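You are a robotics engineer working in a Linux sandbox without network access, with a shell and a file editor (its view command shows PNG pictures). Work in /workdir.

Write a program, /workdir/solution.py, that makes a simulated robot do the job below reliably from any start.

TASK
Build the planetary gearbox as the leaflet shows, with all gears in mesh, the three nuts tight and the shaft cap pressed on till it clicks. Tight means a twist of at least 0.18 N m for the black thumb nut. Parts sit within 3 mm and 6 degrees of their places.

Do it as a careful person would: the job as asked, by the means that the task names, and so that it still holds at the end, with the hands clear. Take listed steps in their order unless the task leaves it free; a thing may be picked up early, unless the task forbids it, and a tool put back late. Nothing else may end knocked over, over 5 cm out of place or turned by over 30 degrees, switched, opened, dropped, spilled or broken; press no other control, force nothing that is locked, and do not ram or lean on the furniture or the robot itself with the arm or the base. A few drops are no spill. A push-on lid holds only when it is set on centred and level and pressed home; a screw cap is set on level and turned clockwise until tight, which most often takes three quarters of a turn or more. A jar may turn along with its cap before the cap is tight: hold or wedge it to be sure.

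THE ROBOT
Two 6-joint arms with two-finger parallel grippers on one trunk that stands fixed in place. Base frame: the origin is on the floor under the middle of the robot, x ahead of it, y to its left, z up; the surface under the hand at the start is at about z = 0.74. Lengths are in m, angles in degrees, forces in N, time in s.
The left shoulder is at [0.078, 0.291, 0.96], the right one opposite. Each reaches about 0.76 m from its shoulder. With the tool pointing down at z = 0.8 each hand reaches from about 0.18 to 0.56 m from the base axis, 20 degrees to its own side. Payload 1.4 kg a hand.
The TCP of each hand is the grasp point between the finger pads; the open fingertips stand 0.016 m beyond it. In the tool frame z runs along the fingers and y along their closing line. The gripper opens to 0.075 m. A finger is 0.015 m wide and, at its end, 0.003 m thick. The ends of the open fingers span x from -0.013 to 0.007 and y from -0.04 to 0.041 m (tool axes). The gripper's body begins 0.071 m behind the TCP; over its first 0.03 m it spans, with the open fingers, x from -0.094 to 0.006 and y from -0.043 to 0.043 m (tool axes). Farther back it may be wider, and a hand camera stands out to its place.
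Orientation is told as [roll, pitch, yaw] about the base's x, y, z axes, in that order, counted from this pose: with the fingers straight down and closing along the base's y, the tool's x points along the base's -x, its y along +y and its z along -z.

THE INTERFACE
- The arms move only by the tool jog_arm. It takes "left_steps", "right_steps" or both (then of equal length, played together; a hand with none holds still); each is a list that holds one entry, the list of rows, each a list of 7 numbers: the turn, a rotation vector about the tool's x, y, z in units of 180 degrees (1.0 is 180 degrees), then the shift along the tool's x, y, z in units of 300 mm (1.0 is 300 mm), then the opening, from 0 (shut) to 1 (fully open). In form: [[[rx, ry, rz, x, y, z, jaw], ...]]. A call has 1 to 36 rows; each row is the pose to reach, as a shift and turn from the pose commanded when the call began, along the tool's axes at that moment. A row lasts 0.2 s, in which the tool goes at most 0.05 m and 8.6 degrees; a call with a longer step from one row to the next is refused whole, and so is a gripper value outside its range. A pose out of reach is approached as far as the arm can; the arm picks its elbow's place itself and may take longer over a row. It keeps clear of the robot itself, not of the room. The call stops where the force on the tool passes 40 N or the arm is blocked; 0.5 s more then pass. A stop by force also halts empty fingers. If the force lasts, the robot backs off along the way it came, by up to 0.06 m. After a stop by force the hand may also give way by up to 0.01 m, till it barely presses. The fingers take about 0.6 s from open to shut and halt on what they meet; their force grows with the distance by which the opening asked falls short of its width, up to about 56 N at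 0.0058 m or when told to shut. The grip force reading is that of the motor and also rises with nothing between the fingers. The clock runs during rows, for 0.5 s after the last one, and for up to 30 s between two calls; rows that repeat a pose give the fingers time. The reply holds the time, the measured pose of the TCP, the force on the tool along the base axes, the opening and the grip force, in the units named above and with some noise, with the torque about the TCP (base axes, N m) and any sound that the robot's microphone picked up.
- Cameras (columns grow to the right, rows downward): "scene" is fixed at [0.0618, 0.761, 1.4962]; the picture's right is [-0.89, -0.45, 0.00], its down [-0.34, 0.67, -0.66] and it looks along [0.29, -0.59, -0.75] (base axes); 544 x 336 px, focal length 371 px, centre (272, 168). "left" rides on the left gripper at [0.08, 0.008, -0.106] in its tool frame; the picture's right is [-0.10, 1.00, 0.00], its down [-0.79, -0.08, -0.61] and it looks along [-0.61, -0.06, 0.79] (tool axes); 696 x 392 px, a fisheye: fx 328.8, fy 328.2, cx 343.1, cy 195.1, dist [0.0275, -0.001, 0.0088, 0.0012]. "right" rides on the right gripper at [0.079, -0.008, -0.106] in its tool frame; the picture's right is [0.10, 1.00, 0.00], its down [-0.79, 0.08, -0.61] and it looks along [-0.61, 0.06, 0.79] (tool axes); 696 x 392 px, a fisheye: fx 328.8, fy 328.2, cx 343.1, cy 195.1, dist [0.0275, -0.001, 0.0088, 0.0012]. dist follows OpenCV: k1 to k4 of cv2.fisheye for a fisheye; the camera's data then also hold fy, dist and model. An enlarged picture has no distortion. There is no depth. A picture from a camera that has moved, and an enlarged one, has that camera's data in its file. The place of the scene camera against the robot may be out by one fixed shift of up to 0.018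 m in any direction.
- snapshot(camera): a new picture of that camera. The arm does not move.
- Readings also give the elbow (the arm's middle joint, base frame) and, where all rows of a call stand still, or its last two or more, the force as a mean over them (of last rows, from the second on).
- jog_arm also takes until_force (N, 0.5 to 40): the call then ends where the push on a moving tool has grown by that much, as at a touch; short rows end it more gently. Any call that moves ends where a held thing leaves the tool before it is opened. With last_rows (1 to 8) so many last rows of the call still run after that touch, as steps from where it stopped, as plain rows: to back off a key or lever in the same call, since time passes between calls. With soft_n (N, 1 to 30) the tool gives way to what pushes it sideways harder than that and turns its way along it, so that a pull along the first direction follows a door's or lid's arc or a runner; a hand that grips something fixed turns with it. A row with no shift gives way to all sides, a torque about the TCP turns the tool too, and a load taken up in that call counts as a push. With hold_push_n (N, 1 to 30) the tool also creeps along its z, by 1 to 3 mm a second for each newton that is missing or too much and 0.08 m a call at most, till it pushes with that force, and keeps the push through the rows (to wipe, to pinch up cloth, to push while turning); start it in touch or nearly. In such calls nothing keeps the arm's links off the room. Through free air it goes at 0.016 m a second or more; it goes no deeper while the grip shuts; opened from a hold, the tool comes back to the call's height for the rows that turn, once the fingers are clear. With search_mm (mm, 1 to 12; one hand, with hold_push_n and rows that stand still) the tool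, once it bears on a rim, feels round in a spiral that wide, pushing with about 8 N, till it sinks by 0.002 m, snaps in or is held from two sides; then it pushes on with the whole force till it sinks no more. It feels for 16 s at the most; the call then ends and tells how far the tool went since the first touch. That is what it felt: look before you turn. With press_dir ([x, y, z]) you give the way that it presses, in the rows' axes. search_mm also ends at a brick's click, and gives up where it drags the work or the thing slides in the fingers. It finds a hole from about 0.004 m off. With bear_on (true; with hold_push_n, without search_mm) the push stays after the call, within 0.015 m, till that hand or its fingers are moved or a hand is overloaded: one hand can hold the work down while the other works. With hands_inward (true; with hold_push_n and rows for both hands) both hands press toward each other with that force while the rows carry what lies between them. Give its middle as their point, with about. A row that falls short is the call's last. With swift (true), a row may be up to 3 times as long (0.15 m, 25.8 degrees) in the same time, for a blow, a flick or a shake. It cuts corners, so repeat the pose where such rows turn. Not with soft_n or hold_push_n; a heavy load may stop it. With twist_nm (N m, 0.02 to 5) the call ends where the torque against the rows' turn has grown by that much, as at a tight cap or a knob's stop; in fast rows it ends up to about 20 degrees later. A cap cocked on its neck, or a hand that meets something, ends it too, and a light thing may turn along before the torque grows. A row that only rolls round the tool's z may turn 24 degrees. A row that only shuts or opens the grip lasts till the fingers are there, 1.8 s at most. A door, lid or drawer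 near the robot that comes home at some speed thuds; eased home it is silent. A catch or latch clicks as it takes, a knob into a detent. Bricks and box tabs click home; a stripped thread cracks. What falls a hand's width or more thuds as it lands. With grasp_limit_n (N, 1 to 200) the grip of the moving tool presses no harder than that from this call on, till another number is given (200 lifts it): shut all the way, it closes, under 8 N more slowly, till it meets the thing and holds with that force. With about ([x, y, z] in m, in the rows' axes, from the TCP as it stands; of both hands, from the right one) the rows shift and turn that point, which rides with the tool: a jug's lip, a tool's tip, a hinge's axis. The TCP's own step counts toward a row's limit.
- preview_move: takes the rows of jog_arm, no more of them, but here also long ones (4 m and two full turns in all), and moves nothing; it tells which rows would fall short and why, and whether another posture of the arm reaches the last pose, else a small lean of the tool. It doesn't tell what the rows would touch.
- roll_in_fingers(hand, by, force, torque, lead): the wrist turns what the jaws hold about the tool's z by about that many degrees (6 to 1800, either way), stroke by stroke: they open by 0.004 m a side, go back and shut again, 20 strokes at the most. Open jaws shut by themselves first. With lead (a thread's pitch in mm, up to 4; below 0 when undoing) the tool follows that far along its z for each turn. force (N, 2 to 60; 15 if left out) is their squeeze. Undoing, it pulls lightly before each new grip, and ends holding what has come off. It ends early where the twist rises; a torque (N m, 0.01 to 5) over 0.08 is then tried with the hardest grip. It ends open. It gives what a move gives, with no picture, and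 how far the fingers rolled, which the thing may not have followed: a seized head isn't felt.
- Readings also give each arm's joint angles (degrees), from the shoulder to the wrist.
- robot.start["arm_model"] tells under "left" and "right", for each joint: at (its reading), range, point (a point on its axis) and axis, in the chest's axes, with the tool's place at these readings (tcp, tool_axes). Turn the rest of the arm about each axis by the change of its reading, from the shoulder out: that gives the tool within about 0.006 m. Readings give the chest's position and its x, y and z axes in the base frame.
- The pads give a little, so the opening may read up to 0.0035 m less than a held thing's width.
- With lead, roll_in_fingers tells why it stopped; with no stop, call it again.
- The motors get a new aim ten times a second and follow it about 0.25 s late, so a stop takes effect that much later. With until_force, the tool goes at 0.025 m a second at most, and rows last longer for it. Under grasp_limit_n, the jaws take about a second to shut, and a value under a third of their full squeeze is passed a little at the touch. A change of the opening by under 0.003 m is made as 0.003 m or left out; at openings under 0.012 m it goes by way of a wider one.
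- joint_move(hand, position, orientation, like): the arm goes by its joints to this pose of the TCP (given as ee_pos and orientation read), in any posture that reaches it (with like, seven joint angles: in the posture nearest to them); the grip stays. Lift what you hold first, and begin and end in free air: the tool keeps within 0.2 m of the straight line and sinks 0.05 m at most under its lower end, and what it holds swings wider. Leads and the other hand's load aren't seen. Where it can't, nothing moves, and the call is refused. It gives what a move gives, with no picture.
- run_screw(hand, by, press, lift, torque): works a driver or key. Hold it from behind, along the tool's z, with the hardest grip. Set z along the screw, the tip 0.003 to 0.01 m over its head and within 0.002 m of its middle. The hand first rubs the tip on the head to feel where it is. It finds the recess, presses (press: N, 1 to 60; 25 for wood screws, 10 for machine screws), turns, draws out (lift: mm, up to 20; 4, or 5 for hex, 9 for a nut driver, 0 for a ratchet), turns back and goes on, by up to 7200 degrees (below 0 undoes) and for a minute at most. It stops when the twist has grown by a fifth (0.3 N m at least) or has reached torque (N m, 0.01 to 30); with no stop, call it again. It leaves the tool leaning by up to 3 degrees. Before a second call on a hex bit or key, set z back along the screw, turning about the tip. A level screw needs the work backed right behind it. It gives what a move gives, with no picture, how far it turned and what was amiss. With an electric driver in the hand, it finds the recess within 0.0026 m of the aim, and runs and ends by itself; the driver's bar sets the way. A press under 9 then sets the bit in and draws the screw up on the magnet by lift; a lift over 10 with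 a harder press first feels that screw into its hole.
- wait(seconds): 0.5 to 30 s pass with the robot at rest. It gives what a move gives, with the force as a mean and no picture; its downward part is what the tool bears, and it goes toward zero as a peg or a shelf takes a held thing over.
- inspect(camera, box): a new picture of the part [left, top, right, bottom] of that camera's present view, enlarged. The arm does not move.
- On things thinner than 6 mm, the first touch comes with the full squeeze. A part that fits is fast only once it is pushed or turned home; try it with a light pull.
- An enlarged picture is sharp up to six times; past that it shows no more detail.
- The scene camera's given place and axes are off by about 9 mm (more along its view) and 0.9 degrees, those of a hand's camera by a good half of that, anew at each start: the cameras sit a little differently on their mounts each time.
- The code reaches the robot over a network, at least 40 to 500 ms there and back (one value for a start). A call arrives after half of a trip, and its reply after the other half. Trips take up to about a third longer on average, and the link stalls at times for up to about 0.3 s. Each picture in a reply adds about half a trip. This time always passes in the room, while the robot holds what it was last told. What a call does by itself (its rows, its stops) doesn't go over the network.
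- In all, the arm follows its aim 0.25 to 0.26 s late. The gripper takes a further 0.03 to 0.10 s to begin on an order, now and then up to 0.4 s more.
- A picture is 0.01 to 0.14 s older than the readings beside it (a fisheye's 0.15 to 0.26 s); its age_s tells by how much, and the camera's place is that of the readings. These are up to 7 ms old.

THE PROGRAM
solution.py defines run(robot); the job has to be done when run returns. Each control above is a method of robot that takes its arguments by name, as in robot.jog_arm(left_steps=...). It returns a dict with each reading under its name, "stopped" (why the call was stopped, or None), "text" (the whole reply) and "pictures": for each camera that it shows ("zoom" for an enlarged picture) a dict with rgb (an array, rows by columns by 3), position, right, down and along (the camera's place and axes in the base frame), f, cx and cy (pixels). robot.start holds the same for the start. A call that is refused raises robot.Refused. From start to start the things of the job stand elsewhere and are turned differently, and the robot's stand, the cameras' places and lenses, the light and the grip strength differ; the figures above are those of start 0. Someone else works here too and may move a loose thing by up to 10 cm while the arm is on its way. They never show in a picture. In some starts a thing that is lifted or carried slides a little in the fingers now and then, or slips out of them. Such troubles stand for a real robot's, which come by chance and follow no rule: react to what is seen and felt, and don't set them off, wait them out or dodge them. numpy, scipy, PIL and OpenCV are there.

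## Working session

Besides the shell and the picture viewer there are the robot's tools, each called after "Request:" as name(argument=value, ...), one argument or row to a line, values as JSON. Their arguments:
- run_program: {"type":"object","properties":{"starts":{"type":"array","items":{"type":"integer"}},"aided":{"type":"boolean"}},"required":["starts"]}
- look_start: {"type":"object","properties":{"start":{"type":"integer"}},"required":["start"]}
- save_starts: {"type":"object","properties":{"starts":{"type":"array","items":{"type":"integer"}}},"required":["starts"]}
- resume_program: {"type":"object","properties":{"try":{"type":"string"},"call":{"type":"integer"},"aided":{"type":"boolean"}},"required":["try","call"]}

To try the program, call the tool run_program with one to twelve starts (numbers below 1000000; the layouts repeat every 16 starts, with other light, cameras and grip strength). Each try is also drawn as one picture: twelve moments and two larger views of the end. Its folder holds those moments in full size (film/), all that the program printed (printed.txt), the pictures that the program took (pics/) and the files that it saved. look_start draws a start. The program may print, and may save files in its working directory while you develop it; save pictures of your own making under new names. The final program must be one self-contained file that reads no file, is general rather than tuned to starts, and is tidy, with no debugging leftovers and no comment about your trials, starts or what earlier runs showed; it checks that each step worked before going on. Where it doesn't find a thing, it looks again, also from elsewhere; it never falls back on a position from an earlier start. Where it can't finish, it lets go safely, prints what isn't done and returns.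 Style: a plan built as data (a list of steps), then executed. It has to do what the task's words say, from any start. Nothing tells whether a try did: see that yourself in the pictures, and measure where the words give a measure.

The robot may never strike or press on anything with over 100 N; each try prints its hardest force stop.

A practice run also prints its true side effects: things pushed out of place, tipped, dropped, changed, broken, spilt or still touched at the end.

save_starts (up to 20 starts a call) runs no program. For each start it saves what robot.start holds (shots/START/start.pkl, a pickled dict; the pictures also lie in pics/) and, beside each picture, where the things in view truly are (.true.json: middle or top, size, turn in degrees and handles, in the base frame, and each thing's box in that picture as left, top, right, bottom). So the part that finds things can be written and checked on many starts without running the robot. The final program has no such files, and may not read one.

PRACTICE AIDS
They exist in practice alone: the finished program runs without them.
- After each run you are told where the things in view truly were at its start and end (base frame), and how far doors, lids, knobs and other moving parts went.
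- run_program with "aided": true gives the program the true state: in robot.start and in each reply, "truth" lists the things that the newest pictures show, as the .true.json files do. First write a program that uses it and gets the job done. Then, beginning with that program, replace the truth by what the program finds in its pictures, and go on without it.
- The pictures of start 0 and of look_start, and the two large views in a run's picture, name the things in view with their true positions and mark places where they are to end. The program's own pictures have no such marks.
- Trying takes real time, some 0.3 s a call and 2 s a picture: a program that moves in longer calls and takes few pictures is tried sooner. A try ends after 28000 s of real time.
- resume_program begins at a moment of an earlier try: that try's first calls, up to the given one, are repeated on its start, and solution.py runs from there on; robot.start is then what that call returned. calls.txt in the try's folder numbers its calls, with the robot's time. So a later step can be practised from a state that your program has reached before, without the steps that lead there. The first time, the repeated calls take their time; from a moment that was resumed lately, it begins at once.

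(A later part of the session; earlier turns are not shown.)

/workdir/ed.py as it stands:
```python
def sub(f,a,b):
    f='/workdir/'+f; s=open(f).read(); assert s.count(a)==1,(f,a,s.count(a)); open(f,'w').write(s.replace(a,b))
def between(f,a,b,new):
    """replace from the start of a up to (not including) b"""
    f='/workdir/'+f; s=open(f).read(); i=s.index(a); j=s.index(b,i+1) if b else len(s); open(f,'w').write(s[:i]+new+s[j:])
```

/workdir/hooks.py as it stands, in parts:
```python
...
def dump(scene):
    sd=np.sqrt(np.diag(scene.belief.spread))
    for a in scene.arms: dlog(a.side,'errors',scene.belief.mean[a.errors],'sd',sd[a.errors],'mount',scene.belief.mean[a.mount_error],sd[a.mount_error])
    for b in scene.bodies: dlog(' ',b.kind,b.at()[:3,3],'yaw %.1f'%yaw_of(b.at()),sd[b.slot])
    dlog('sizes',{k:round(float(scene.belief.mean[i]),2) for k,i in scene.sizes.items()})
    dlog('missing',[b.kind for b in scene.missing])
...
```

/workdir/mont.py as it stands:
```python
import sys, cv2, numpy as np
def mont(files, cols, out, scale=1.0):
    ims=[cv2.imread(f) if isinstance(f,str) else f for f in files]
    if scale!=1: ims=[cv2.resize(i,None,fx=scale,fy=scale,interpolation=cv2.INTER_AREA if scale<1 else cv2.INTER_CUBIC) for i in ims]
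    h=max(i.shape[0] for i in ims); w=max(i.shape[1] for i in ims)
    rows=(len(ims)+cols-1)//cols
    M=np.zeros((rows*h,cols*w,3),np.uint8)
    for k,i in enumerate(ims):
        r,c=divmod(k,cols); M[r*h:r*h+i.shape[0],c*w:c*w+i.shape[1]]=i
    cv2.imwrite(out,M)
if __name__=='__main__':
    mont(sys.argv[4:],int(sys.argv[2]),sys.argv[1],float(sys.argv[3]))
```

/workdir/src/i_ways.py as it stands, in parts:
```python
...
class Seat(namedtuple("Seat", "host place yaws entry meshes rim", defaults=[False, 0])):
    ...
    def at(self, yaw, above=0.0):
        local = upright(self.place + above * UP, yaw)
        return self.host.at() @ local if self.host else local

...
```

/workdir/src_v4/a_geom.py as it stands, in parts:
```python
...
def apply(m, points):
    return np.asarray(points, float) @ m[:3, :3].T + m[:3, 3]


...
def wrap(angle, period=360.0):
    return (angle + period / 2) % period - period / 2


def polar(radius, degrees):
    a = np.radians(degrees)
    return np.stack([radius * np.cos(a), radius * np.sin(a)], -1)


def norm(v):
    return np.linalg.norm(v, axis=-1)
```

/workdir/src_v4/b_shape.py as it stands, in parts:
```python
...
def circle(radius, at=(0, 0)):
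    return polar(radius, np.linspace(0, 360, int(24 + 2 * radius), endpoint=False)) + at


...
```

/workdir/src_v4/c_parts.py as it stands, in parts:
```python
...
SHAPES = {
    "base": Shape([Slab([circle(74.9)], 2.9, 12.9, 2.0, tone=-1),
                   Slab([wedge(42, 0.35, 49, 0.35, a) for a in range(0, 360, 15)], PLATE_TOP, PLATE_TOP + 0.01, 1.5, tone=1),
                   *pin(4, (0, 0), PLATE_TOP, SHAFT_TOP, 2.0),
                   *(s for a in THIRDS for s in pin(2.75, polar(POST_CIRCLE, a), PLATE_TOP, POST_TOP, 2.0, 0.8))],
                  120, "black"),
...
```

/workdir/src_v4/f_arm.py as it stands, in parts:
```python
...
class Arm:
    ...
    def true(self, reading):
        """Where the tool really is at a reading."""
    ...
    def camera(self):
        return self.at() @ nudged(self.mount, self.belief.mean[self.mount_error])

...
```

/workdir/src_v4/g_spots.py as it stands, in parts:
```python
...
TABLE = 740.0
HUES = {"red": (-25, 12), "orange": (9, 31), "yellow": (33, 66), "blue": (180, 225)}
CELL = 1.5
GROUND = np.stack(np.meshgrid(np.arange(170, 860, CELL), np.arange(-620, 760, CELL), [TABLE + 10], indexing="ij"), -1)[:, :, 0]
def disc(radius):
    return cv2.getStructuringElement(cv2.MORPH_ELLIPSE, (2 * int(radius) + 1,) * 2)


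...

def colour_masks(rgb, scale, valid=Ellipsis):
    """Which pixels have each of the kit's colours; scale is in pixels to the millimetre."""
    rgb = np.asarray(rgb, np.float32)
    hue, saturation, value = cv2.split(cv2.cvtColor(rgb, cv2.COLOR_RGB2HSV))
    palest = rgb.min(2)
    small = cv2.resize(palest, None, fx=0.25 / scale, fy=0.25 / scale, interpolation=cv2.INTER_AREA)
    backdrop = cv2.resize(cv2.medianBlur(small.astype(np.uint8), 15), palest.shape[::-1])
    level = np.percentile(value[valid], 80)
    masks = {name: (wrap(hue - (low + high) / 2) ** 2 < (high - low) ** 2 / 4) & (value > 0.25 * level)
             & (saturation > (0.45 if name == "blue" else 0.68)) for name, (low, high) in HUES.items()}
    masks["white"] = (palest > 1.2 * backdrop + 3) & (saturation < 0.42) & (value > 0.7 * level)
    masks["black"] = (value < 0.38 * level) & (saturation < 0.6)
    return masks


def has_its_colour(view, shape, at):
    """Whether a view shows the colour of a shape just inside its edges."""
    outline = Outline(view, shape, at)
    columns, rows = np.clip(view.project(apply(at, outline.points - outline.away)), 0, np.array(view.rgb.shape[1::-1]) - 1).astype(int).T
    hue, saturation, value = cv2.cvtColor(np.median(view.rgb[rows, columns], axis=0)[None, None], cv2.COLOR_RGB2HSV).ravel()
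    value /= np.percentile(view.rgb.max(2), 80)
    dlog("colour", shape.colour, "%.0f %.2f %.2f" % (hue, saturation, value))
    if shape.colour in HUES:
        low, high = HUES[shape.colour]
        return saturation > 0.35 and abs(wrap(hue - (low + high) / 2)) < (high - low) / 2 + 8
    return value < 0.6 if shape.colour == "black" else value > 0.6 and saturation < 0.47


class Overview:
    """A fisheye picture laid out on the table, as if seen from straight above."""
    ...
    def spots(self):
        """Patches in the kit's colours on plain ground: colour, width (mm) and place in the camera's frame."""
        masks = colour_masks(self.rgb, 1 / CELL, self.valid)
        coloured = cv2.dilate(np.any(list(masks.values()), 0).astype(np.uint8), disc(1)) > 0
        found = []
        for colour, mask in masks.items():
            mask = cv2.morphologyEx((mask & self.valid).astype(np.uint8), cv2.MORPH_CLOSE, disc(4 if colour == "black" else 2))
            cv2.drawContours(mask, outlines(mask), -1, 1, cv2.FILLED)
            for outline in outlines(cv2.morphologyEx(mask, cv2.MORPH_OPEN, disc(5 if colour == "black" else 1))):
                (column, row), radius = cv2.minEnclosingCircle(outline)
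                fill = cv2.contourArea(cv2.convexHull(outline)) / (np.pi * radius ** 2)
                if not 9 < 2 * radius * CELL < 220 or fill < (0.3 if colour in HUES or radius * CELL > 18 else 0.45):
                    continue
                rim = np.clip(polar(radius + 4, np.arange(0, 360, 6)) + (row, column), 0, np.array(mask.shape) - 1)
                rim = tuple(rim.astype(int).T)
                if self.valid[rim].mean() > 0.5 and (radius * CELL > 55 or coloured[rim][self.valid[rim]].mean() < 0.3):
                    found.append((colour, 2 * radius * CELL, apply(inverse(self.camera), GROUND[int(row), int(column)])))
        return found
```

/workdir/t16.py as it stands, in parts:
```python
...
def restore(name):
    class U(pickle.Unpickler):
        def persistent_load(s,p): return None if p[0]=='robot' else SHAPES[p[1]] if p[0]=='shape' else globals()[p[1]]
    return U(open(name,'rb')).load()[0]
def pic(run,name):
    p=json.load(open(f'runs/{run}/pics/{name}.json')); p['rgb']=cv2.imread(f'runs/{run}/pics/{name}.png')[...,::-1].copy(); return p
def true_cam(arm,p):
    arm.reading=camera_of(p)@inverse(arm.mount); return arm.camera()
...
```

```bash
cd /workdir && cat hooks.py m_dev.py t16.py lg.py ed.py build.py; ls runs; cat t36.py; cat t35.py
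```

```text
# ---- dev hooks (not part of the final program)
import os, pickle, sys, time, types, io
np.set_printoptions(precision=2, suppress=True, linewidth=170)
class DEV: calls=0; n=0; views=[]; log=None; t=0.0; keep=False
def dlog(*a):
    if DEV.log is None: DEV.log=open('dev.txt','w',buffering=1)
    print(f'[{DEV.calls} {DEV.t:.0f}s]',*a,file=DEV.log)
class Counting:
    def __init__(s,robot): s.r=robot; s.start=robot.start; s.Refused=robot.Refused
    def __getattr__(s,name):
        def call(**kw):
            DEV.calls+=1
            r=getattr(s.r,name)(**kw); DEV.t=r.get('time',DEV.t); DEV.last=r
            if name not in ('inspect','snapshot'):
                side=kw.get('hand') or ('left' if 'left_steps' in kw else 'right')
                opts={k:v for k,v in kw.items() if not k.endswith('_steps')}; rows=kw.get(side+'_steps',[[]])[0]
                extra=[l for l in r['text'].split('\n') if not l.startswith(('left_','right_','time','chest','left joints allow','right joints allow'))]
                dlog('  ',name,side,len(rows),opts or '',np.array(r[side+'_ee_pos'])*1000,r[side+'_orientation'],'F',r[side+'_contact_force'],'T',r[side+'_wrist_torque'],'gap %.1f'%(1000*r[side+'_finger_gap']),r[side+'_finger_force'],' | '.join(extra)[:300])
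            if 'truth' in r: DEV.truth=r['truth']
            return r
        return call
def overlay(view,shape,at,others,name):
    im=np.ascontiguousarray((255*(view.rgb[...,::-1]/255)**0.7).astype(np.uint8)); o=Outline(view,shape,at,others)
    for p,w in zip(o.pixels,o.weight): cv2.circle(im,tuple(int(v) for v in p*16),16,(0,255,0) if w>0.5 else (255,0,255),-1,cv2.LINE_AA,4)
    cv2.putText(im,name,(5,24),0,0.8,(255,255,255),2); os.makedirs('fits',exist_ok=True); cv2.imwrite('fits/'+name.replace(' ','_')+'.jpg',im,[1,80])
_sight=Scene.sight
def sight(self,arm,view,body):
    t=time.time(); exp=body.at(); fit,take=_sight(self,arm,view,body); DEV.n+=1
    name=f'{DEV.n:04d} c{DEV.calls} {body.kind} {fit.score:.2f}'
    dlog(f'fit {DEV.n}',arm.side[0],body.kind,f'score {fit.score:.2f} n {fit.count} d',difference(fit.at,exp),'at',fit.at[:3,3],f'yaw {yaw_of(fit.at):.1f} ({time.time()-t:.1f}s)')
    oth=self.in_the_way(arm,body); overlay(view,body.shape,fit.at,oth,name)
    if DEV.keep and body.kind in DEV.keep: DEV.views.append(dict(n=DEV.n,kind=body.kind,rgb=view.rgb.astype(np.uint8),f=view.f,c=view.centre,cam=view.camera,at=fit.at,exp=exp,tool=arm.at(),gap=arm.gap,score=fit.score))
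    return fit,take
Scene.sight=sight
def dump(scene):
    sd=np.sqrt(np.diag(scene.belief.spread))
    for a in scene.arms: dlog(a.side,'errors',scene.belief.mean[a.errors],'sd',sd[a.errors],'mount',scene.belief.mean[a.mount_error],sd[a.mount_error])
    for b in scene.bodies: dlog(' ',b.kind,b.at()[:3,3],'yaw %.1f'%yaw_of(b.at()),sd[b.slot])
    dlog('sizes',{k:round(float(scene.belief.mean[i]),2) for k,i in scene.sizes.items()})
    dlog('missing',[b.kind for b in scene.missing])
class Saver(pickle.Pickler):
    def persistent_id(s,o):
        if isinstance(o,Counting): return ('robot',)
        if isinstance(o,Shape) and any(v is o for v in SHAPES.values()): return ('shape',next(k for k,v in SHAPES.items() if v is o))
        if isinstance(o,type) and globals().get(o.__name__) is o and o.__module__==Scene.__module__: return ('class',o.__name__)
def save(obj,name):
    with open(name,'wb') as f: Saver(f).dump((obj,DEV.calls,DEV.n))
def restore(name,robot):
    class U(pickle.Unpickler):
        def persistent_load(s,p): return robot if p[0]=='robot' else SHAPES[p[1]] if p[0]=='shape' else globals()[p[1]]
    obj,DEV.calls,DEV.n=U(open(name,'rb')).load(); return obj
_follow=Arm.follow
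def follow(self,path,rest=1,**o):
    r=_follow(self,path,rest,**o); want=self.command
    if len(path)>1: dlog('     lag',self.reading[:3,3]-want[:3,3],rotvec(self.reading[:3,:3]@want[:3,:3].T))
    return r
Arm.follow=follow

import traceback
def truth_line():
    t=getattr(DEV,'truth',None)
    return '; '.join(f"{x['name']} {np.array(x.get('middle',x.get('top')))*1000}" for x in t) if t else ''
def run(robot):
    robot=Counting(robot)
    cfg=dict(resume=None,stop=99,extra=None,keep=(),attempts=4); cfg['t0']=robot.start.get('time',999); exec(open('/workdir/cfg.py').read(),cfg); DEV.keep=cfg['keep']
    if cfg['resume']:
        Arm.heard=[]
        shop=restore('/workdir/runs/'+cfg['resume'],robot)
        for a in shop.arms:
            if a.side+'_ee_pos' in robot.start: a.read(robot.start)
        if cfg.get('fix'): exec(open('/workdir/'+cfg['fix']).read(),globals()); fix(shop)
    else: shop=Fitter(robot,KIT); shop.k=0
    ok=True
    while ok and shop.k<min(cfg['stop'],len(PLAN)):
        name,move,*details=PLAN[shop.k]; ok=False
        for attempt in range(getattr(shop,'attempt',0),cfg['attempts']):
            shop.attempt=attempt; save(shop,f'state_{shop.k:02d}_c{DEV.calls}.pkl'); dlog('STEP',shop.k,name,attempt or '')
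            try:
                if attempt: shop.recover()
                move(shop,*details); ok=True; break
            except (Trouble,robot.Refused) as e:
                print(DEV.calls,name,':',e); dlog('TROUBLE',repr(e))
        shop.k+=ok; shop.attempt=0
        if shop.k==1: dump(shop)
    save(shop,f'state_{shop.k:02d}_c{DEV.calls}.pkl')
    if cfg['extra']: exec(open('/workdir/'+cfg['extra']).read(),globals()); extra(shop,robot)
    dump(shop); shop.leave()
    if DEV.keep: pickle.dump(DEV.views,open('views.pkl','wb'))
    print('steps done',shop.k,'of',len(PLAN),'cpu %.0f'%time.process_time())
from load import *
import json,os
dlog=lambda *a:None
class Counting: pass
def restore(name):
    class U(pickle.Unpickler):
        def persistent_load(s,p): return None if p[0]=='robot' else SHAPES[p[1]] if p[0]=='shape' else globals()[p[1]]
    return U(open(name,'rb')).load()[0]
def pic(run,name):
    p=json.load(open(f'runs/{run}/pics/{name}.json')); p['rgb']=cv2.imread(f'runs/{run}/pics/{name}.png')[...,::-1].copy(); return p
def true_cam(arm,p):
    arm.reading=camera_of(p)@inverse(arm.mount); return arm.camera()
def undist(arm,p,f=420,size=(900,760)):
    cam=true_cam(arm,p); u,v=np.meshgrid(np.arange(size[0])-size[0]/2,np.arange(size[1])-size[1]/2)
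    pts=apply(cam,np.dstack([u/f,v/f,np.ones_like(u)])*100); px=arm.pixels(pts).astype('f')
    return View(cv2.remap(p['rgb'],px,None,cv2.INTER_CUBIC,borderMode=cv2.BORDER_REPLICATE),f,size[0]/2,size[1]/2,cam)
if __name__=='__main__':
    ims=[]
    for run in ('027_start20','027_start21','027_start22'):
        shop=restore(sorted(glob.glob(f'runs/{run}/state_01*'))[0])
        for fn in sorted(glob.glob(f'runs/{run}/pics/0[0-6]*_[lr]*.json'))[2:5]:
            name=os.path.basename(fn)[:-5]; arm=shop.left if 'left' in name else shop.right
            v=undist(arm,pic(run,name)); im=np.ascontiguousarray(v.rgb[...,::-1].astype(np.uint8)); cv2.putText(im,run+name,(5,30),0,1,(255,255,255),2); ims.append(im)
    mont(ims,3,'v/m.png',0.6)
def zoom_of(run,call):
    ins=[int(l.split()[0]) for l in open(f'runs/{run}/calls.txt') if l.split()[-1:]==['inspect']]
    zs=sorted((os.path.basename(z)[:-5] for z in glob.glob(f'runs/{run}/pics/*zoom.json')),key=lambda z:int(z.split('_')[0]))
    assert len(ins)==len(zs),(len(ins),len(zs))
    return pic(run,zs[ins.index(call)])
def state_near(run,call):
    return restore(min(glob.glob(f'runs/{run}/state_*'),key=lambda s:abs(int(s.split('_c')[-1][:-4])-call)))
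def logged_fits(run,kind):
    import re
    for l in open(f'runs/{run}/dev.txt'):
        m=re.match(r'\[(\d+) \d+s\] fit (\d+) (\w) (.*) score ([\d.]+) n (\d+) d \[(.*)\] at \[(.*)\] yaw (\S+)',l)
        if m and m[4]==kind: yield int(m[1]),m[3],float(m[5]),np.array(m[8].split(),float),float(m[9])
def view_at(run,call,side,shop=None):
    shop=shop or state_near(run,call); arm=shop.left if side=='l' else shop.right; p=zoom_of(run,call)
    return View(p['rgb'],p['f'],p['cx'],p['cy'],true_cam(arm,p)),arm,shop
"""lg.py RUN [-s] [from to]  compact log; -s = summary lines only"""
import sys,re,glob
a=sys.argv[1:]; short='-s' in a; a=[x for x in a if x!='-s']
run=sorted(glob.glob(f'/workdir/runs/{a[0]}*'))[-1]; lo=int(a[1]) if len(a)>1 else 0; hi=int(a[2]) if len(a)>2 else 1e9
for l in open(run+'/dev.txt'):
    m=re.match(r'\[(\d+) ',l)
    if not m or not lo<=int(m[1])<=hi: continue
    if short and ('jog_arm' in l and 'stop' not in l.lower() and 'sound' not in l.lower() or re.search(r'\] +(fit \d+ .* score (0\.[6-9]|1\.)|(left|right) errors|[a-z ]+ \[.*yaw)',l)): continue
    l=re.sub(r' +',' ',l.replace('jog_arm ','').replace(', ',' ').replace('[ ','[').replace("'",'')); l=re.sub(r' \(\d+\.\ds\)','',l); l=re.sub(r'(\.\d)\d(?=[ \]])',r'\1',l) if ' fit ' not in l and ' T [' not in l else l
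    print(l.rstrip()[:260])
def sub(f,a,b):
    f='/workdir/'+f; s=open(f).read(); assert s.count(a)==1,(f,a,s.count(a)); open(f,'w').write(s.replace(a,b))
def between(f,a,b,new):
    """replace from the start of a up to (not including) b"""
    f='/workdir/'+f; s=open(f).read(); i=s.index(a); j=s.index(b,i+1) if b else len(s); open(f,'w').write(s[:i]+new+s[j:])
"""build.py main.py [nohooks] -> solution.py"""
import glob,sys
parts=[open(f).read().rstrip()+'\n' for f in sorted(glob.glob('/workdir/src/[a-y]_*.py'))]
clean='--clean' in sys.argv
extra=[open(f).read().rstrip()+'\n' for f in sys.argv[1:] if f!='--clean']
if clean: parts=[''.join(l for l in p.splitlines(True) if not l.strip().startswith('dlog(')) for p in parts]
open('/workdir/solution.py','w').write('\n\n'.join(parts+extra))
import builtins,symtable
def check(text):
    top=symtable.symtable(text,'solution.py','exec'); known={s.get_name() for s in top.get_symbols() if s.is_assigned() or s.is_imported() or s.is_namespace()}|set(dir(builtins))
    def walk(t):
        for s in t.get_symbols():
            if s.is_referenced() and (s.is_global() or t is top) and s.get_name() not in known|{'fix','extra'}: print('UNDEFINED',s.get_name(),'in',t.get_name())
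        for c in t.get_children(): walk(c)
    walk(top)
check(open('/workdir/solution.py').read())
002_start0
003_start0
004_start0
005_start2
005_start5
006_start13
006_start14
006_start3
008_start12
009_start16
010_start16
011_start16
012_start16
013_start16
014_start16
015_start16
016_start16
017_start16
018_start16
019_start16
020_start16
021_start16
022_start16
023_start16
024_start17
025_start16
025_start18
026_start16
027_start19
027_start20
027_start21
027_start22
028_start16
029_start19
030_start19
031_start16
032_start16
033_start23
033_start24
033_start25
033_start26
033_start27
033_start28
033_start29
033_start34
033_start36
033_start37
034_start25
035_start48
035_start49
035_start50
035_start51
035_start54
035_start55
035_start56
035_start57
035_start58
035_start61
035_start62
035_start63
from t16 import *
import re
for run in ('035_start50','035_start49','035_start54','035_start61','035_start55','035_start51'):
    shop=restore(sorted(glob.glob(f'runs/{run}/state_1[5-9]*'))[0]); X=np.arange(135,185,1.); Z=np.arange(830,900,1.); tot=np.zeros((len(Z),len(X))); cams=[]
    for fn in glob.glob(f'runs/{run}/pics/*_[lr]*t.json'):
        name=os.path.basename(fn)[:-5]; arm=shop.left if 'left' in name else shop.right
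        if int(name.split('_')[0])<20: continue
        p=json.load(open(fn)); cam=true_cam(arm,p); ys=np.linspace(-400,400,81)
        q=arm.pixels(np.c_[np.full(81,160),ys,np.full(81,860)]); ok=(q>25).all(1)&(q<(670,290)).all(1)&(norm(q-(343,195))<330)
        if ok.sum()<12 or cam[0,3]<185: continue
        g=np.log(cv2.GaussianBlur(pic(run,name)['rgb'].mean(2).astype('f'),(0,0),0.8)+5)
        P=np.stack(np.meshgrid(Z,X,ys[ok],indexing='ij'),-1)[...,[1,2,0]]
        a,b=(arm.pixels(P+(d,0,0)).astype('f').reshape(-1,ok.sum(),2) for d in (-1,1))
        e=(cv2.remap(g,a,None,cv2.INTER_LINEAR)-cv2.remap(g,b,None,cv2.INTER_LINEAR)).clip(0,.15).mean(1).reshape(tot.shape)
        tot+=e; cams.append(int(cam[0,3]))
    if len(cams)>1:
        z,x=np.unravel_index(tot.argmax(),tot.shape); print(run,X[x],Z[z],round(tot.max()/len(cams),3),cams, 'base',np.round(shop.base.at()[:3,3]))
from t16 import *
run='035_start50'; shop=restore(sorted(glob.glob(f'runs/{run}/state_20*'))[0]); ims=[]
for name in ('740_right','727_right','738_right','693_left'):
    arm=shop.left if 'left' in name else shop.right; p=pic(run,name); cam=true_cam(arm,p); print(name,cam[:3,3])
    im=np.ascontiguousarray((255*(p['rgb'][...,::-1]/255)**0.5).astype(np.uint8))
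    for z,x,col in ((850,165,(0,255,0)),(790,165,(0,0,255)),(740,200,(255,0,0))):
        for q in arm.pixels(np.c_[np.full(23,x),np.linspace(-440,440,23),np.full(23,z)]): cv2.circle(im,tuple(int(a) for a in q+.5),2,col,-1)
    ims.append(im)
mont(ims,2,'v/m.png',1.0)
```

```bash
cd /workdir && cat load.py; cat > t37.py <<'E'
from t16 import *
import sys
run='035_start50'; shop=restore(sorted(glob.glob(f'runs/{run}/state_01*'))[0])
names=sorted((os.path.basename(f)[:-5] for f in glob.glob(f'runs/{run}/pics/*_[lr]*t.json')),key=lambda n:int(n.split('_')[0]))
ims=[]
for name in names:
    arm=shop.left if 'left' in name else shop.right; p=pic(run,name); true_cam(arm,p); arm.gap=75
    arm.overview=lambda p=p:p['rgb']
    o=Overview(arm)
    i=int((237-170)/CELL); js=[int((y+620)/CELL) for y in (-60,-128)]
    if not any(o.valid[i,j] for j in js): continue
    sp=[(c,round(w),np.round(apply(o.camera,q)[:2])) for c,w,q in o.spots()]
    print(name,np.round(o.camera[:3,3]),[o.valid[i,j] for j in js],[s for s in sp if norm(s[2]-(237,-94))<70])
    im=o.rgb.copy(); im[~o.valid]//=2; m=colour_masks(o.rgb,1/CELL,o.valid)
    mm=np.zeros_like(im); mm[m['orange']]=(255,128,0); mm[m['black']]=(0,0,255); mm[m['white']]=(255,255,255); mm[m['red']]=(255,0,0); mm[m['yellow']]=(255,255,0)
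    c=np.hstack([im[0:110,290:410],mm[0:110,290:410]])[...,::-1].copy(); c=cv2.resize(c,None,fx=2,fy=2); cv2.putText(c,name,(5,20),0,.6,(0,255,0),2); ims.append(c)
    if len(ims)>=12: break
mont(ims,3,'v/m.png',1)
E
python t37.py
```

```text
import glob,pickle,sys
for _f in sorted(glob.glob('/workdir/src/[a-y]_*.py')): exec(compile(open(_f).read(),_f,'exec'))
from mont import mont
def view_of(p):
    R=np.c_[p['right'],p['down'],p['along']]; u,s,vt=np.linalg.svd(R)
    return View(p['rgb'],p['f'],p['cx'],p['cy'],pose(np.array(p['position'])*1000,u@vt))
def draw(view,items,scale=1,gamma=0.7,crop=None):
    im=(255*(view.rgb[...,::-1]/255)**gamma).astype(np.uint8)
    if scale!=1: im=cv2.resize(im,None,fx=scale,fy=scale,interpolation=cv2.INTER_CUBIC)
    im=np.ascontiguousarray(im); allp=[]
    for k,(shape,at) in enumerate(items):
        o=Outline(view,shape,at,[it for j,it in enumerate(items) if j!=k]); allp.append(o.pixels)
        for p,sil in zip(o.pixels,o.weight>0.5):
            cv2.circle(im,tuple(int(v) for v in ((p+0.5)*scale-0.5)*16),14,(0,255,0) if sil else (255,0,255),-1,cv2.LINE_AA,4)
    if crop and len(allp[0]):
        lo=np.maximum(allp[0].min(0)-15,0)*scale; hi=(allp[0].max(0)+15)*scale
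        im=im[int(lo[1]):int(hi[1]),int(lo[0]):int(hi[0])]; s=crop/max(im.shape[:2]); im=cv2.resize(im,None,fx=s,fy=s,interpolation=cv2.INTER_AREA if s<1 else cv2.INTER_CUBIC)
    return im
from scipy.spatial import cKDTree
np.set_printoptions(precision=2,suppress=True,linewidth=170)
def solve_shape(make,par,views,ats,free,reach=(2,1,0.6,0.4,0.3,0.3),prior=None,psig=1.5,others=None,verbose=True):
    """joint Gauss-Newton on shape parameters and one pose per view; prior: list of (mean,spread)"""
    par=dict(par); p0=dict(par); ats=list(ats)
    for R in reach:
        S=make(par); Sd=[make({**par,k:par[k]+0.05}) for k in free]; n=len(free)
        H=np.zeros((n+6*len(views),)*2); g=np.zeros(len(H)); sc=[]
        for i,v in enumerate(views):
            ot=others[i] if others else ()
            pm,ps=prior[i] if prior else (ats[i],spread_of(10,3))
            f=refine(v,S,ats[i],pm,ps,ot,reach=R); ats[i]=at=f.at; sc.append(f.score)
            o=Outline(v,S,at,ot); s=v.scale_at(at[:3,3]); w=max(R*s*0.7,1)
            off,sure=match(*o.peaks(int(2.5*w+2)),w); W=sure*o.weight/(0.1*s+0.3)**2*0.25
            J=np.zeros((len(off),len(H))); J[:,n+6*i:n+6*i+6]=o.slopes(at)
            key=lambda p,a,w:np.c_[p,w*3]
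            for k,S2 in enumerate(Sd):
                r2=S2.edges(apply(inverse(at),v.camera[:3,3])); d,j=cKDTree(key(r2[:,:3],0,r2[:,6:9])).query(key(o.points,0,o.away))
                dp=r2[j,:3]-o.points; al=o.along+r2[j,3:6]; al/=norm(al)[:,None]+1e-9
                dp-=(dp*al).sum(1)[:,None]*al
                dp[norm(dp)>0.2]=0
                J[:,k]=((v.project(apply(at,o.points+dp))-o.pixels)*o.normals).sum(1)/0.05
            H+=J.T@(J*W[:,None]); g+=J.T@(W*off); F=np.linalg.inv(ps)
            H[n+6*i:n+6*i+6,n+6*i:n+6*i+6]+=F; g[n+6*i:n+6*i+6]-=F@difference(at,pm)
        for k,name in enumerate(free): H[k,k]+=1/psig**2; g[k]-=(par[name]-p0[name])/psig**2
        x=np.linalg.solve(H,g); sd=np.sqrt(np.diag(np.linalg.inv(H)))
        for k,name in enumerate(free): par[name]+=x[k]
        ats=[nudged(a,x[n+6*i:n+6*i+6]) for i,a in enumerate(ats)]
    if verbose: print('  '.join(f'{k}={par[k]:.2f}({sd[j]:.2f})' for j,k in enumerate(free)),'| scores',np.round(sc,2))
    return par,ats

def vw(e): return View(e['rgb'],e['f'],*e['c'],e['cam'])
000_left [ 229.  143. 1068.] [np.True_, np.True_] [('orange', 34, array([298., -62.])), ('orange', 35, array([ 296., -131.])), ('black', 155, array([ 200., -132.]))]
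000_right [ 189. -103. 1099.] [np.True_, np.True_] [('orange', 31, array([296., -65.])), ('white', 21, array([275., -46.])), ('black', 70, array([212., -49.]))]
002_left [ 229.  143. 1068.] [np.True_, np.True_] [('orange', 34, array([298., -62.])), ('black', 158, array([ 200., -134.]))]
004_right [ 189. -103. 1099.] [np.True_, np.True_] [('orange', 31, array([296., -65.])), ('white', 20, array([274., -45.])), ('black', 70, array([212., -48.]))]
039_right [ 283. -241. 1114.] [np.True_, np.False_] [('orange', 32, array([299., -67.])), ('white', 17, array([275., -47.]))]
105_right [ 210. -284. 1044.] [np.True_, np.False_] [('red', 24, array([233., -61.])), ('orange', 29, array([234., -58.]))]
116_left [ 178.  165. 1078.] [np.True_, np.True_] [('orange', 33, array([295., -64.])), ('orange', 36, array([ 295., -131.]))]
120_right [ 184. -121. 1075.] [np.True_, np.True_] [('orange', 31, array([295., -66.])), ('white', 26, array([271., -42.]))]
126_right [ 184. -327. 1078.] [np.True_, np.True_] []
137_left [ 190.  280. 1042.] [np.True_, np.True_] [('orange', 41, array([297., -62.]))]
251_right [ 207. -285. 1044.] [np.True_, np.False_] [('orange', 30, array([232., -59.]))]
258_left [ 179.  161. 1074.] [np.True_, np.True_] [('orange', 35, array([ 296., -130.])), ('orange', 34, array([296., -62.]))]
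```

View /workdir/v/m.png

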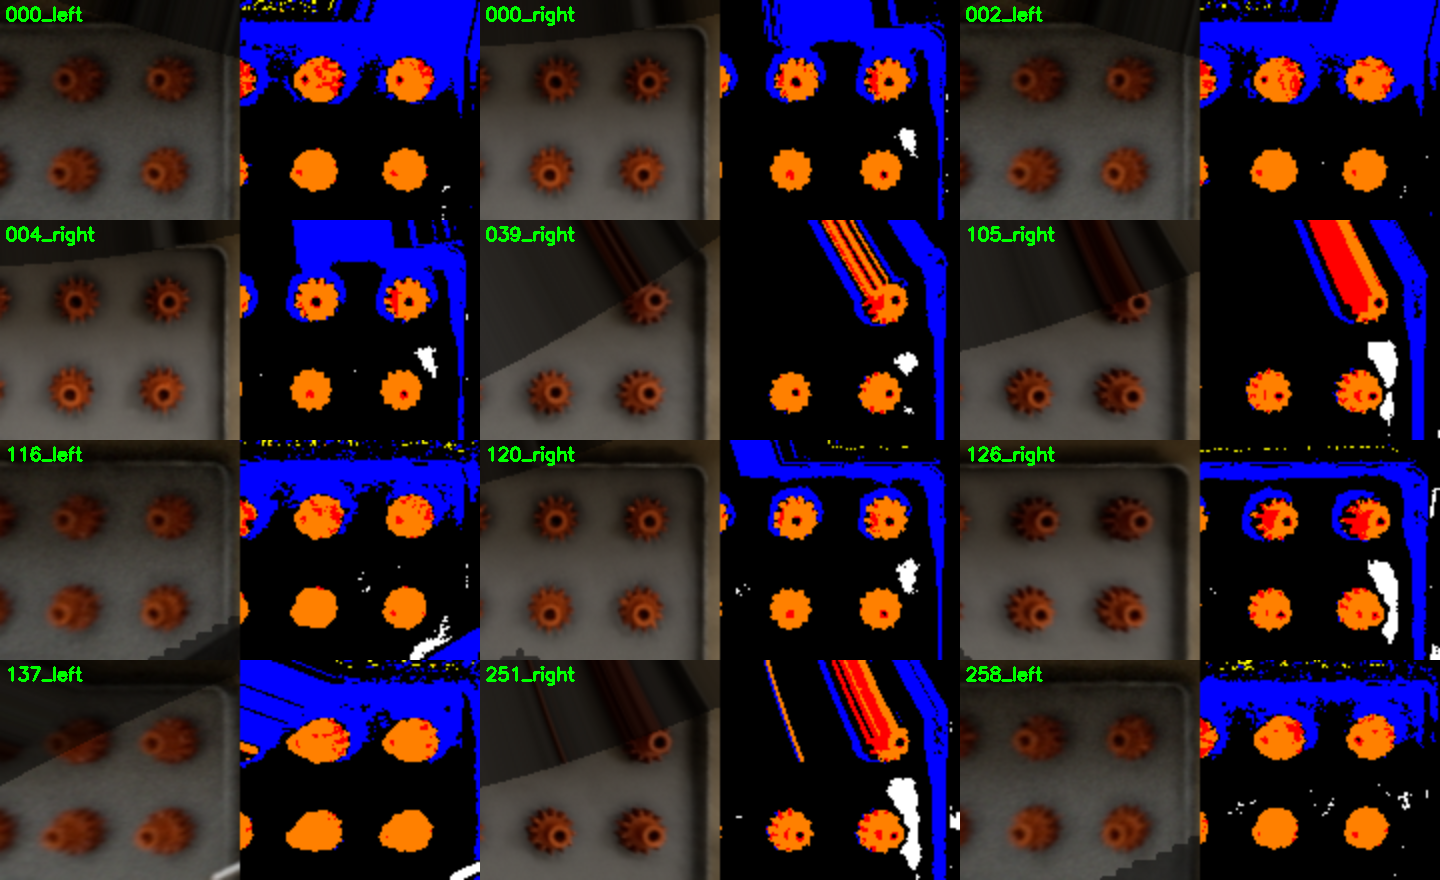

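```bash
cd /workdir && ls shots/2 shots/2/pics; python - <<'E'
import json
t=json.load(open('/workdir/shots/2/pics/000_scene.true.json')) if __import__('os').path.exists('/workdir/shots/2/pics/000_scene.true.json') else None
print(str(t)[:900])
E
head -c 600 runs/035_start50/calls.txt; ls runs/035_start50 | head -50; nproc
```

```text
shots/2:
pics
start.pkl

shots/2/pics:
000_left.json
000_left.png
000_left.true.json
000_right.json
000_right.png
000_right.true.json
000_scene.json
000_scene.png
000_scene.true.json
{'time_s': 0.0, 'things': [{'name': 'gearbox base', 'centre': [0.342, 0.107, 0.795], 'size': [0.15, 0.15, 0.11], 'yaw': 15.0, 'tilt': 0, 'foot_top_z': [0.74, 0.85], 'box': [232, 139, 300, 199]}, {'name': 'red planet carrier', 'centre': [0.258, 0.319, 0.758], 'size': [0.069, 0.062, 0.028], 'yaw': -80.0, 'tilt': 0, 'foot_top_z': [0.744, 0.772], 'box': [266, 210, 303, 240]}, {'name': 'yellow planet carrier', 'centre': [0.428, 0.326, 0.767], 'size': [0.069, 0.062, 0.046], 'yaw': -105.0, 'tilt': 0, 'foot_top_z': [0.744, 0.79], 'box': [166, 193, 206, 227]}, {'name': 'ring gear', 'centre': [0.276, 0.479, 0.758], 'size': [0.123, 0.124, 0.028], 'yaw': -118.0, 'tilt': 0, 'foot_top_z': [0.744, 0.772], 'box': [216, 246, 301, 311]}, {'name': 'planet gear', 'centre': [0.237, -0.06, 0.753], 'size': [0.034, 0.034, 0.019], 'yaw': -90.0, 'tilt': 0, 'foot_top_z': [0.744, 0.763], 'box': [315, 158, 329, 168]
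1 1.1 s wait
2 1.1 s snapshot
3 2.2 s wait
4 2.3 s snapshot
5 4.7 s jog_arm
6 5.4 s jog_arm
7 8.2 s jog_arm
8 8.6 s inspect
9 12.0 s jog_arm
10 12.4 s inspect
11 14.8 s jog_arm
12 15.3 s inspect
13 17.6 s jog_arm
14 18.0 s snapshot
15 18.6 s inspect
16 22.9 s inspect
17 23.9 s inspect
18 24.8 s inspect
19 25.8 s inspect
20 26.6 s inspect
21 27.5 s inspect
22 28.3 s inspect
23 31.7 s jog_arm
24 32.0 s inspect
25 35.0 s jog_arm
26 35.4 s inspect
27 39.1 s jog_arm
28 39.5 s inspect
29 43.3 s jog_arm
30 43.6 s inspect
31 47.9 s jog_arm
32 48.2 s snapshot
33 51.0 s inspect
34 54.1 s jog_arm
35 54.8calls.txt
dev.txt
film
film.png
fits
pics
printed.txt
solution.py
state_00_c4.pkl
state_01_c120.pkl
state_02_c120.pkl
state_03_c135.pkl
state_04_c152.pkl
state_05_c169.pkl
state_06_c188.pkl
state_07_c203.pkl
state_08_c271.pkl
state_09_c336.pkl
state_09_c397.pkl
state_10_c462.pkl
state_11_c478.pkl
state_12_c494.pkl
state_13_c556.pkl
state_14_c618.pkl
state_15_c709.pkl
state_16_c726.pkl
state_17_c742.pkl
state_18_c756.pkl
state_19_c825.pkl
state_20_c842.pkl
state_21_c913.pkl
state_22_c927.pkl
state_23_c999.pkl
state_24_c1018.pkl
state_25_c1031.pkl
state_26_c1031.pkl
2
```

```bash
cd /workdir && cat > t38.py <<'E'
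"""cache survey overviews + true places"""
from t16 import *
out=[]
for run in sorted(os.path.basename(r) for r in glob.glob('runs/03[35]_*')):
    st=sorted(glob.glob(f'runs/{run}/state_01*'))
    if not st: continue
    shop=restore(st[0]); end=int(st[0].split('_c')[-1][:-4])
    things=[(b.kind,b.at()[:3,3]) for b in shop.bodies]
    lay=int(run.split('start')[1])%16
    for cam in ('scene','left','right'):
        for t in json.load(open(f'shots/{lay}/pics/000_{cam}.true.json'))['things']:
            k={'planet gear':'planet','thumb nut':'nut','spacer':'spacer','shaft cap':'cap'}.get(t['name']); c=np.array(t.get('centre',(0,0,0)))*1000
            if k and all(norm((c-p)[:2])>15 for _,p in things): things.append((k,c)); print(run,'adds',k,c)
    snaps=[int(l.split()[0]) for l in open(f'runs/{run}/calls.txt') if l.split()[-1:]==['snapshot']]
    names=sorted((os.path.basename(f)[:-5] for f in glob.glob(f'runs/{run}/pics/*_[lr]*t.json')),key=lambda n:int(n.split('_')[0]))
    for name in names:
        n=int(name.split('_')[0])
        if not 6<n<=end: continue
        arm=shop.left if 'left' in name else shop.right; p=pic(run,name); true_cam(arm,p); arm.gap=75
        arm.overview=lambda p=p:p['rgb']
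        o=Overview(arm); out.append((run,name,o.rgb,o.valid,o.camera,things))
pickle.dump(out,open('/tmp/ov.pkl','wb')); print(len(out))
E
python t38.py
cat > t39.py <<'E'
from t16 import *
import collections
D=pickle.load(open('/tmp/ov.pkl','rb'))
def test(show=True):
    hit=collections.Counter(); tot=collections.Counter(); false=collections.Counter(); miss=[]
    for run,name,rgb,valid,cam,things in D:
        o=Overview.__new__(Overview); o.rgb,o.valid,o.camera=rgb,valid,cam; eye=cam[:3,3]
        sp=[(c,w,apply(cam,q)) for c,w,q in o.spots()]; used=set()
        for kind,p in things:
            S=SHAPES[kind]; mid=np.r_[p[:2],TABLE+2+min(S.height/2,15)]; g=eye+(mid-eye)*(TABLE+10-eye[2])/(mid[2]-eye[2])
            ring=np.round((polar(S.radius+4,np.arange(0,360,30))+g[:2]-GROUND[0,0,:2])/CELL).astype(int)
            m=[k for k,(c,w,q) in enumerate(sp) if c==S.colour and norm(q-g)<0.4*S.radius+12 and S.radius<w<2.2*S.radius+S.height+8]; used|=set(k for k,(c,w,q) in enumerate(sp) if norm(q-g)<S.radius+5)
            if ring.min()<0 or (ring>=valid.shape).any() or not valid[tuple(ring.T)].all() or norm((g-eye)[:2])>240: continue
            tot[kind]+=1; hit[kind]+=bool(m)
            if not m: miss.append((run,name,kind,g,rgb,valid))
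        for k,(c,w,q) in enumerate(sp):
            if k not in used and norm((q-eye)[:2])<300 and any(S.colour==c and S.radius<w<2.2*S.radius+S.height+8 for S in SHAPES.values()): false[c]+=1
    print({k:f'{hit[k]}/{tot[k]}' for k in tot},'false',dict(false))
    ims=[]
    for run,name,kind,g,rgb,valid in miss[::max(1,len(miss)//48+1)] if show else ():
        i,j=np.round((g[:2]-GROUND[0,0,:2])/CELL).astype(int); r=int(max(SHAPES[kind].radius*1.4,40)/CELL); im=np.pad(rgb,((r,r),(r,r),(0,0)))[i:i+2*r,j:j+2*r,::-1]
        im=cv2.resize(im,(150,150)); cv2.putText(im,f'{run[9:]} {name[:5]} {kind}',(2,12),0,.4,(0,255,0),1); ims.append(im)
    if ims: mont(ims,10,'v/m.png',1)
if __name__=='__main__': test()
E
python t39.py
```

```text
033_start34 adds planet [ 237. -128.  753.]
033_start34 adds planet [ 237. -196.  753.]
035_start50 adds planet [237. -60. 753.]
035_start50 adds planet [ 237. -128.  753.]
139
{'sun': '19/21', 'planet': '218/225', 'nut': '87/87', 'red carrier': '19/19', 'spacer': '139/139', 'bridge': '13/13', 'ring': '12/12', 'crank': '4/4', 'cap': '2/4', 'yellow carrier': '9/9', 'base': '9/9'} false {'white': 110, 'black': 8}
```

View /workdir/v/m.png

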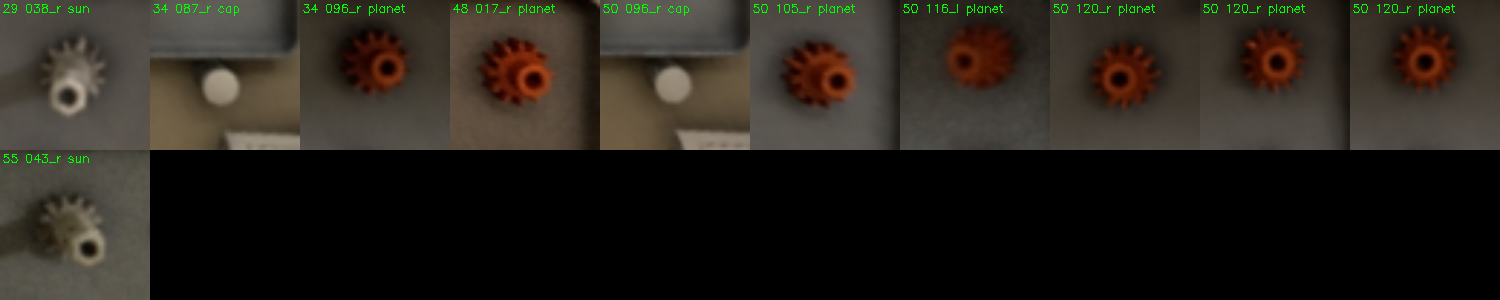

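```bash
cd /workdir && cp -r src src_v5 && python - <<'E'
from ed import *
between('src/g_spots.py','def colour_masks','def has_its_colour','''def backdrop(channel):
    """A channel of an overview without the small things in it."""
    small = cv2.resize(channel, None, fx=CELL / 4, fy=CELL / 4, interpolation=cv2.INTER_AREA)
    return cv2.resize(cv2.medianBlur(small.astype(np.uint8), 15), channel.shape[::-1])


def colour_masks(rgb, valid):
    """Which pixels of an overview have each of the kit's colours. Black is told twice: darker than all, or than the shade."""
    rgb = np.asarray(rgb, np.float32)
    hue, saturation, value = cv2.split(cv2.cvtColor(rgb, cv2.COLOR_RGB2HSV))
    palest, level = rgb.min(2), np.percentile(value[valid], 80)
    black = (value < 0.38 * level) & (saturation < 0.6)
    return [*((name, (wrap(hue - (low + high) / 2) ** 2 < (high - low) ** 2 / 4) & (value > 0.2 * level)
               & (saturation > (0.45 if name == "blue" else 0.68))) for name, (low, high) in HUES.items()),
            ("white", (palest > 1.2 * backdrop(palest) + 3) & (saturation < 0.42) & (value > 0.6 * level)),
            ("black", black), ("black", black & (value < 0.6 * backdrop(value)))]


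''')
sub('src/g_spots.py','''        masks = colour_masks(self.rgb, 1 / CELL, self.valid)
        coloured = cv2.dilate(np.any(list(masks.values()), 0).astype(np.uint8), disc(1)) > 0
        found = []
        for colour, mask in masks.items():''','''        masks = colour_masks(self.rgb, self.valid)
        coloured = cv2.dilate(np.any([mask for colour, mask in masks if colour in HUES], 0).astype(np.uint8), disc(1)) > 0
        found = []
        for colour, mask in masks:''')
E
grep -n colour_masks src/*.py; python t39.py
```

```text
src/g_spots.py:23:def colour_masks(rgb, valid):
src/g_spots.py:70:        masks = colour_masks(self.rgb, self.valid)
{'sun': '20/21', 'planet': '225/225', 'nut': '87/87', 'red carrier': '19/19', 'spacer': '139/139', 'bridge': '13/13', 'ring': '12/12', 'crank': '4/4', 'cap': '4/4', 'yellow carrier': '9/9', 'base': '9/9'} false {'white': 198, 'black': 32}
```

```bash
cd /workdir && cat > t40.py <<'E'
from t39 import *
import t39,t16,load
ims=[]
for run,name,rgb,valid,cam,things in D:
    o=Overview.__new__(Overview); o.rgb,o.valid,o.camera=rgb,valid,cam; eye=cam[:3,3]
    for c,w,q in o.spots():
        q=apply(cam,q)
        if norm((q-eye)[:2])<300 and any(S.colour==c and S.radius<w<2.2*S.radius+S.height+8 for S in SHAPES.values()) and all(norm((q-p)[:2])>SHAPES[k].radius+20 for k,p in things):
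            i,j=np.round((q[:2]-GROUND[0,0,:2])/CELL).astype(int); r=int(50/CELL); im=np.pad(rgb,((r,r),(r,r),(0,0)))[i:i+2*r,j:j+2*r,::-1]
            im=cv2.resize(im,(100,100)); cv2.circle(im,(50,50),int(w/2)+3,(0,255,0),1); cv2.putText(im,f'{run[9:]} {c[0]}',(2,12),0,.4,(0,255,0),1); ims.append(im)
print(len(ims)); mont(ims[::2][:84],14,'v/m.png',1)
E
python t40.py
```

```text
95
```

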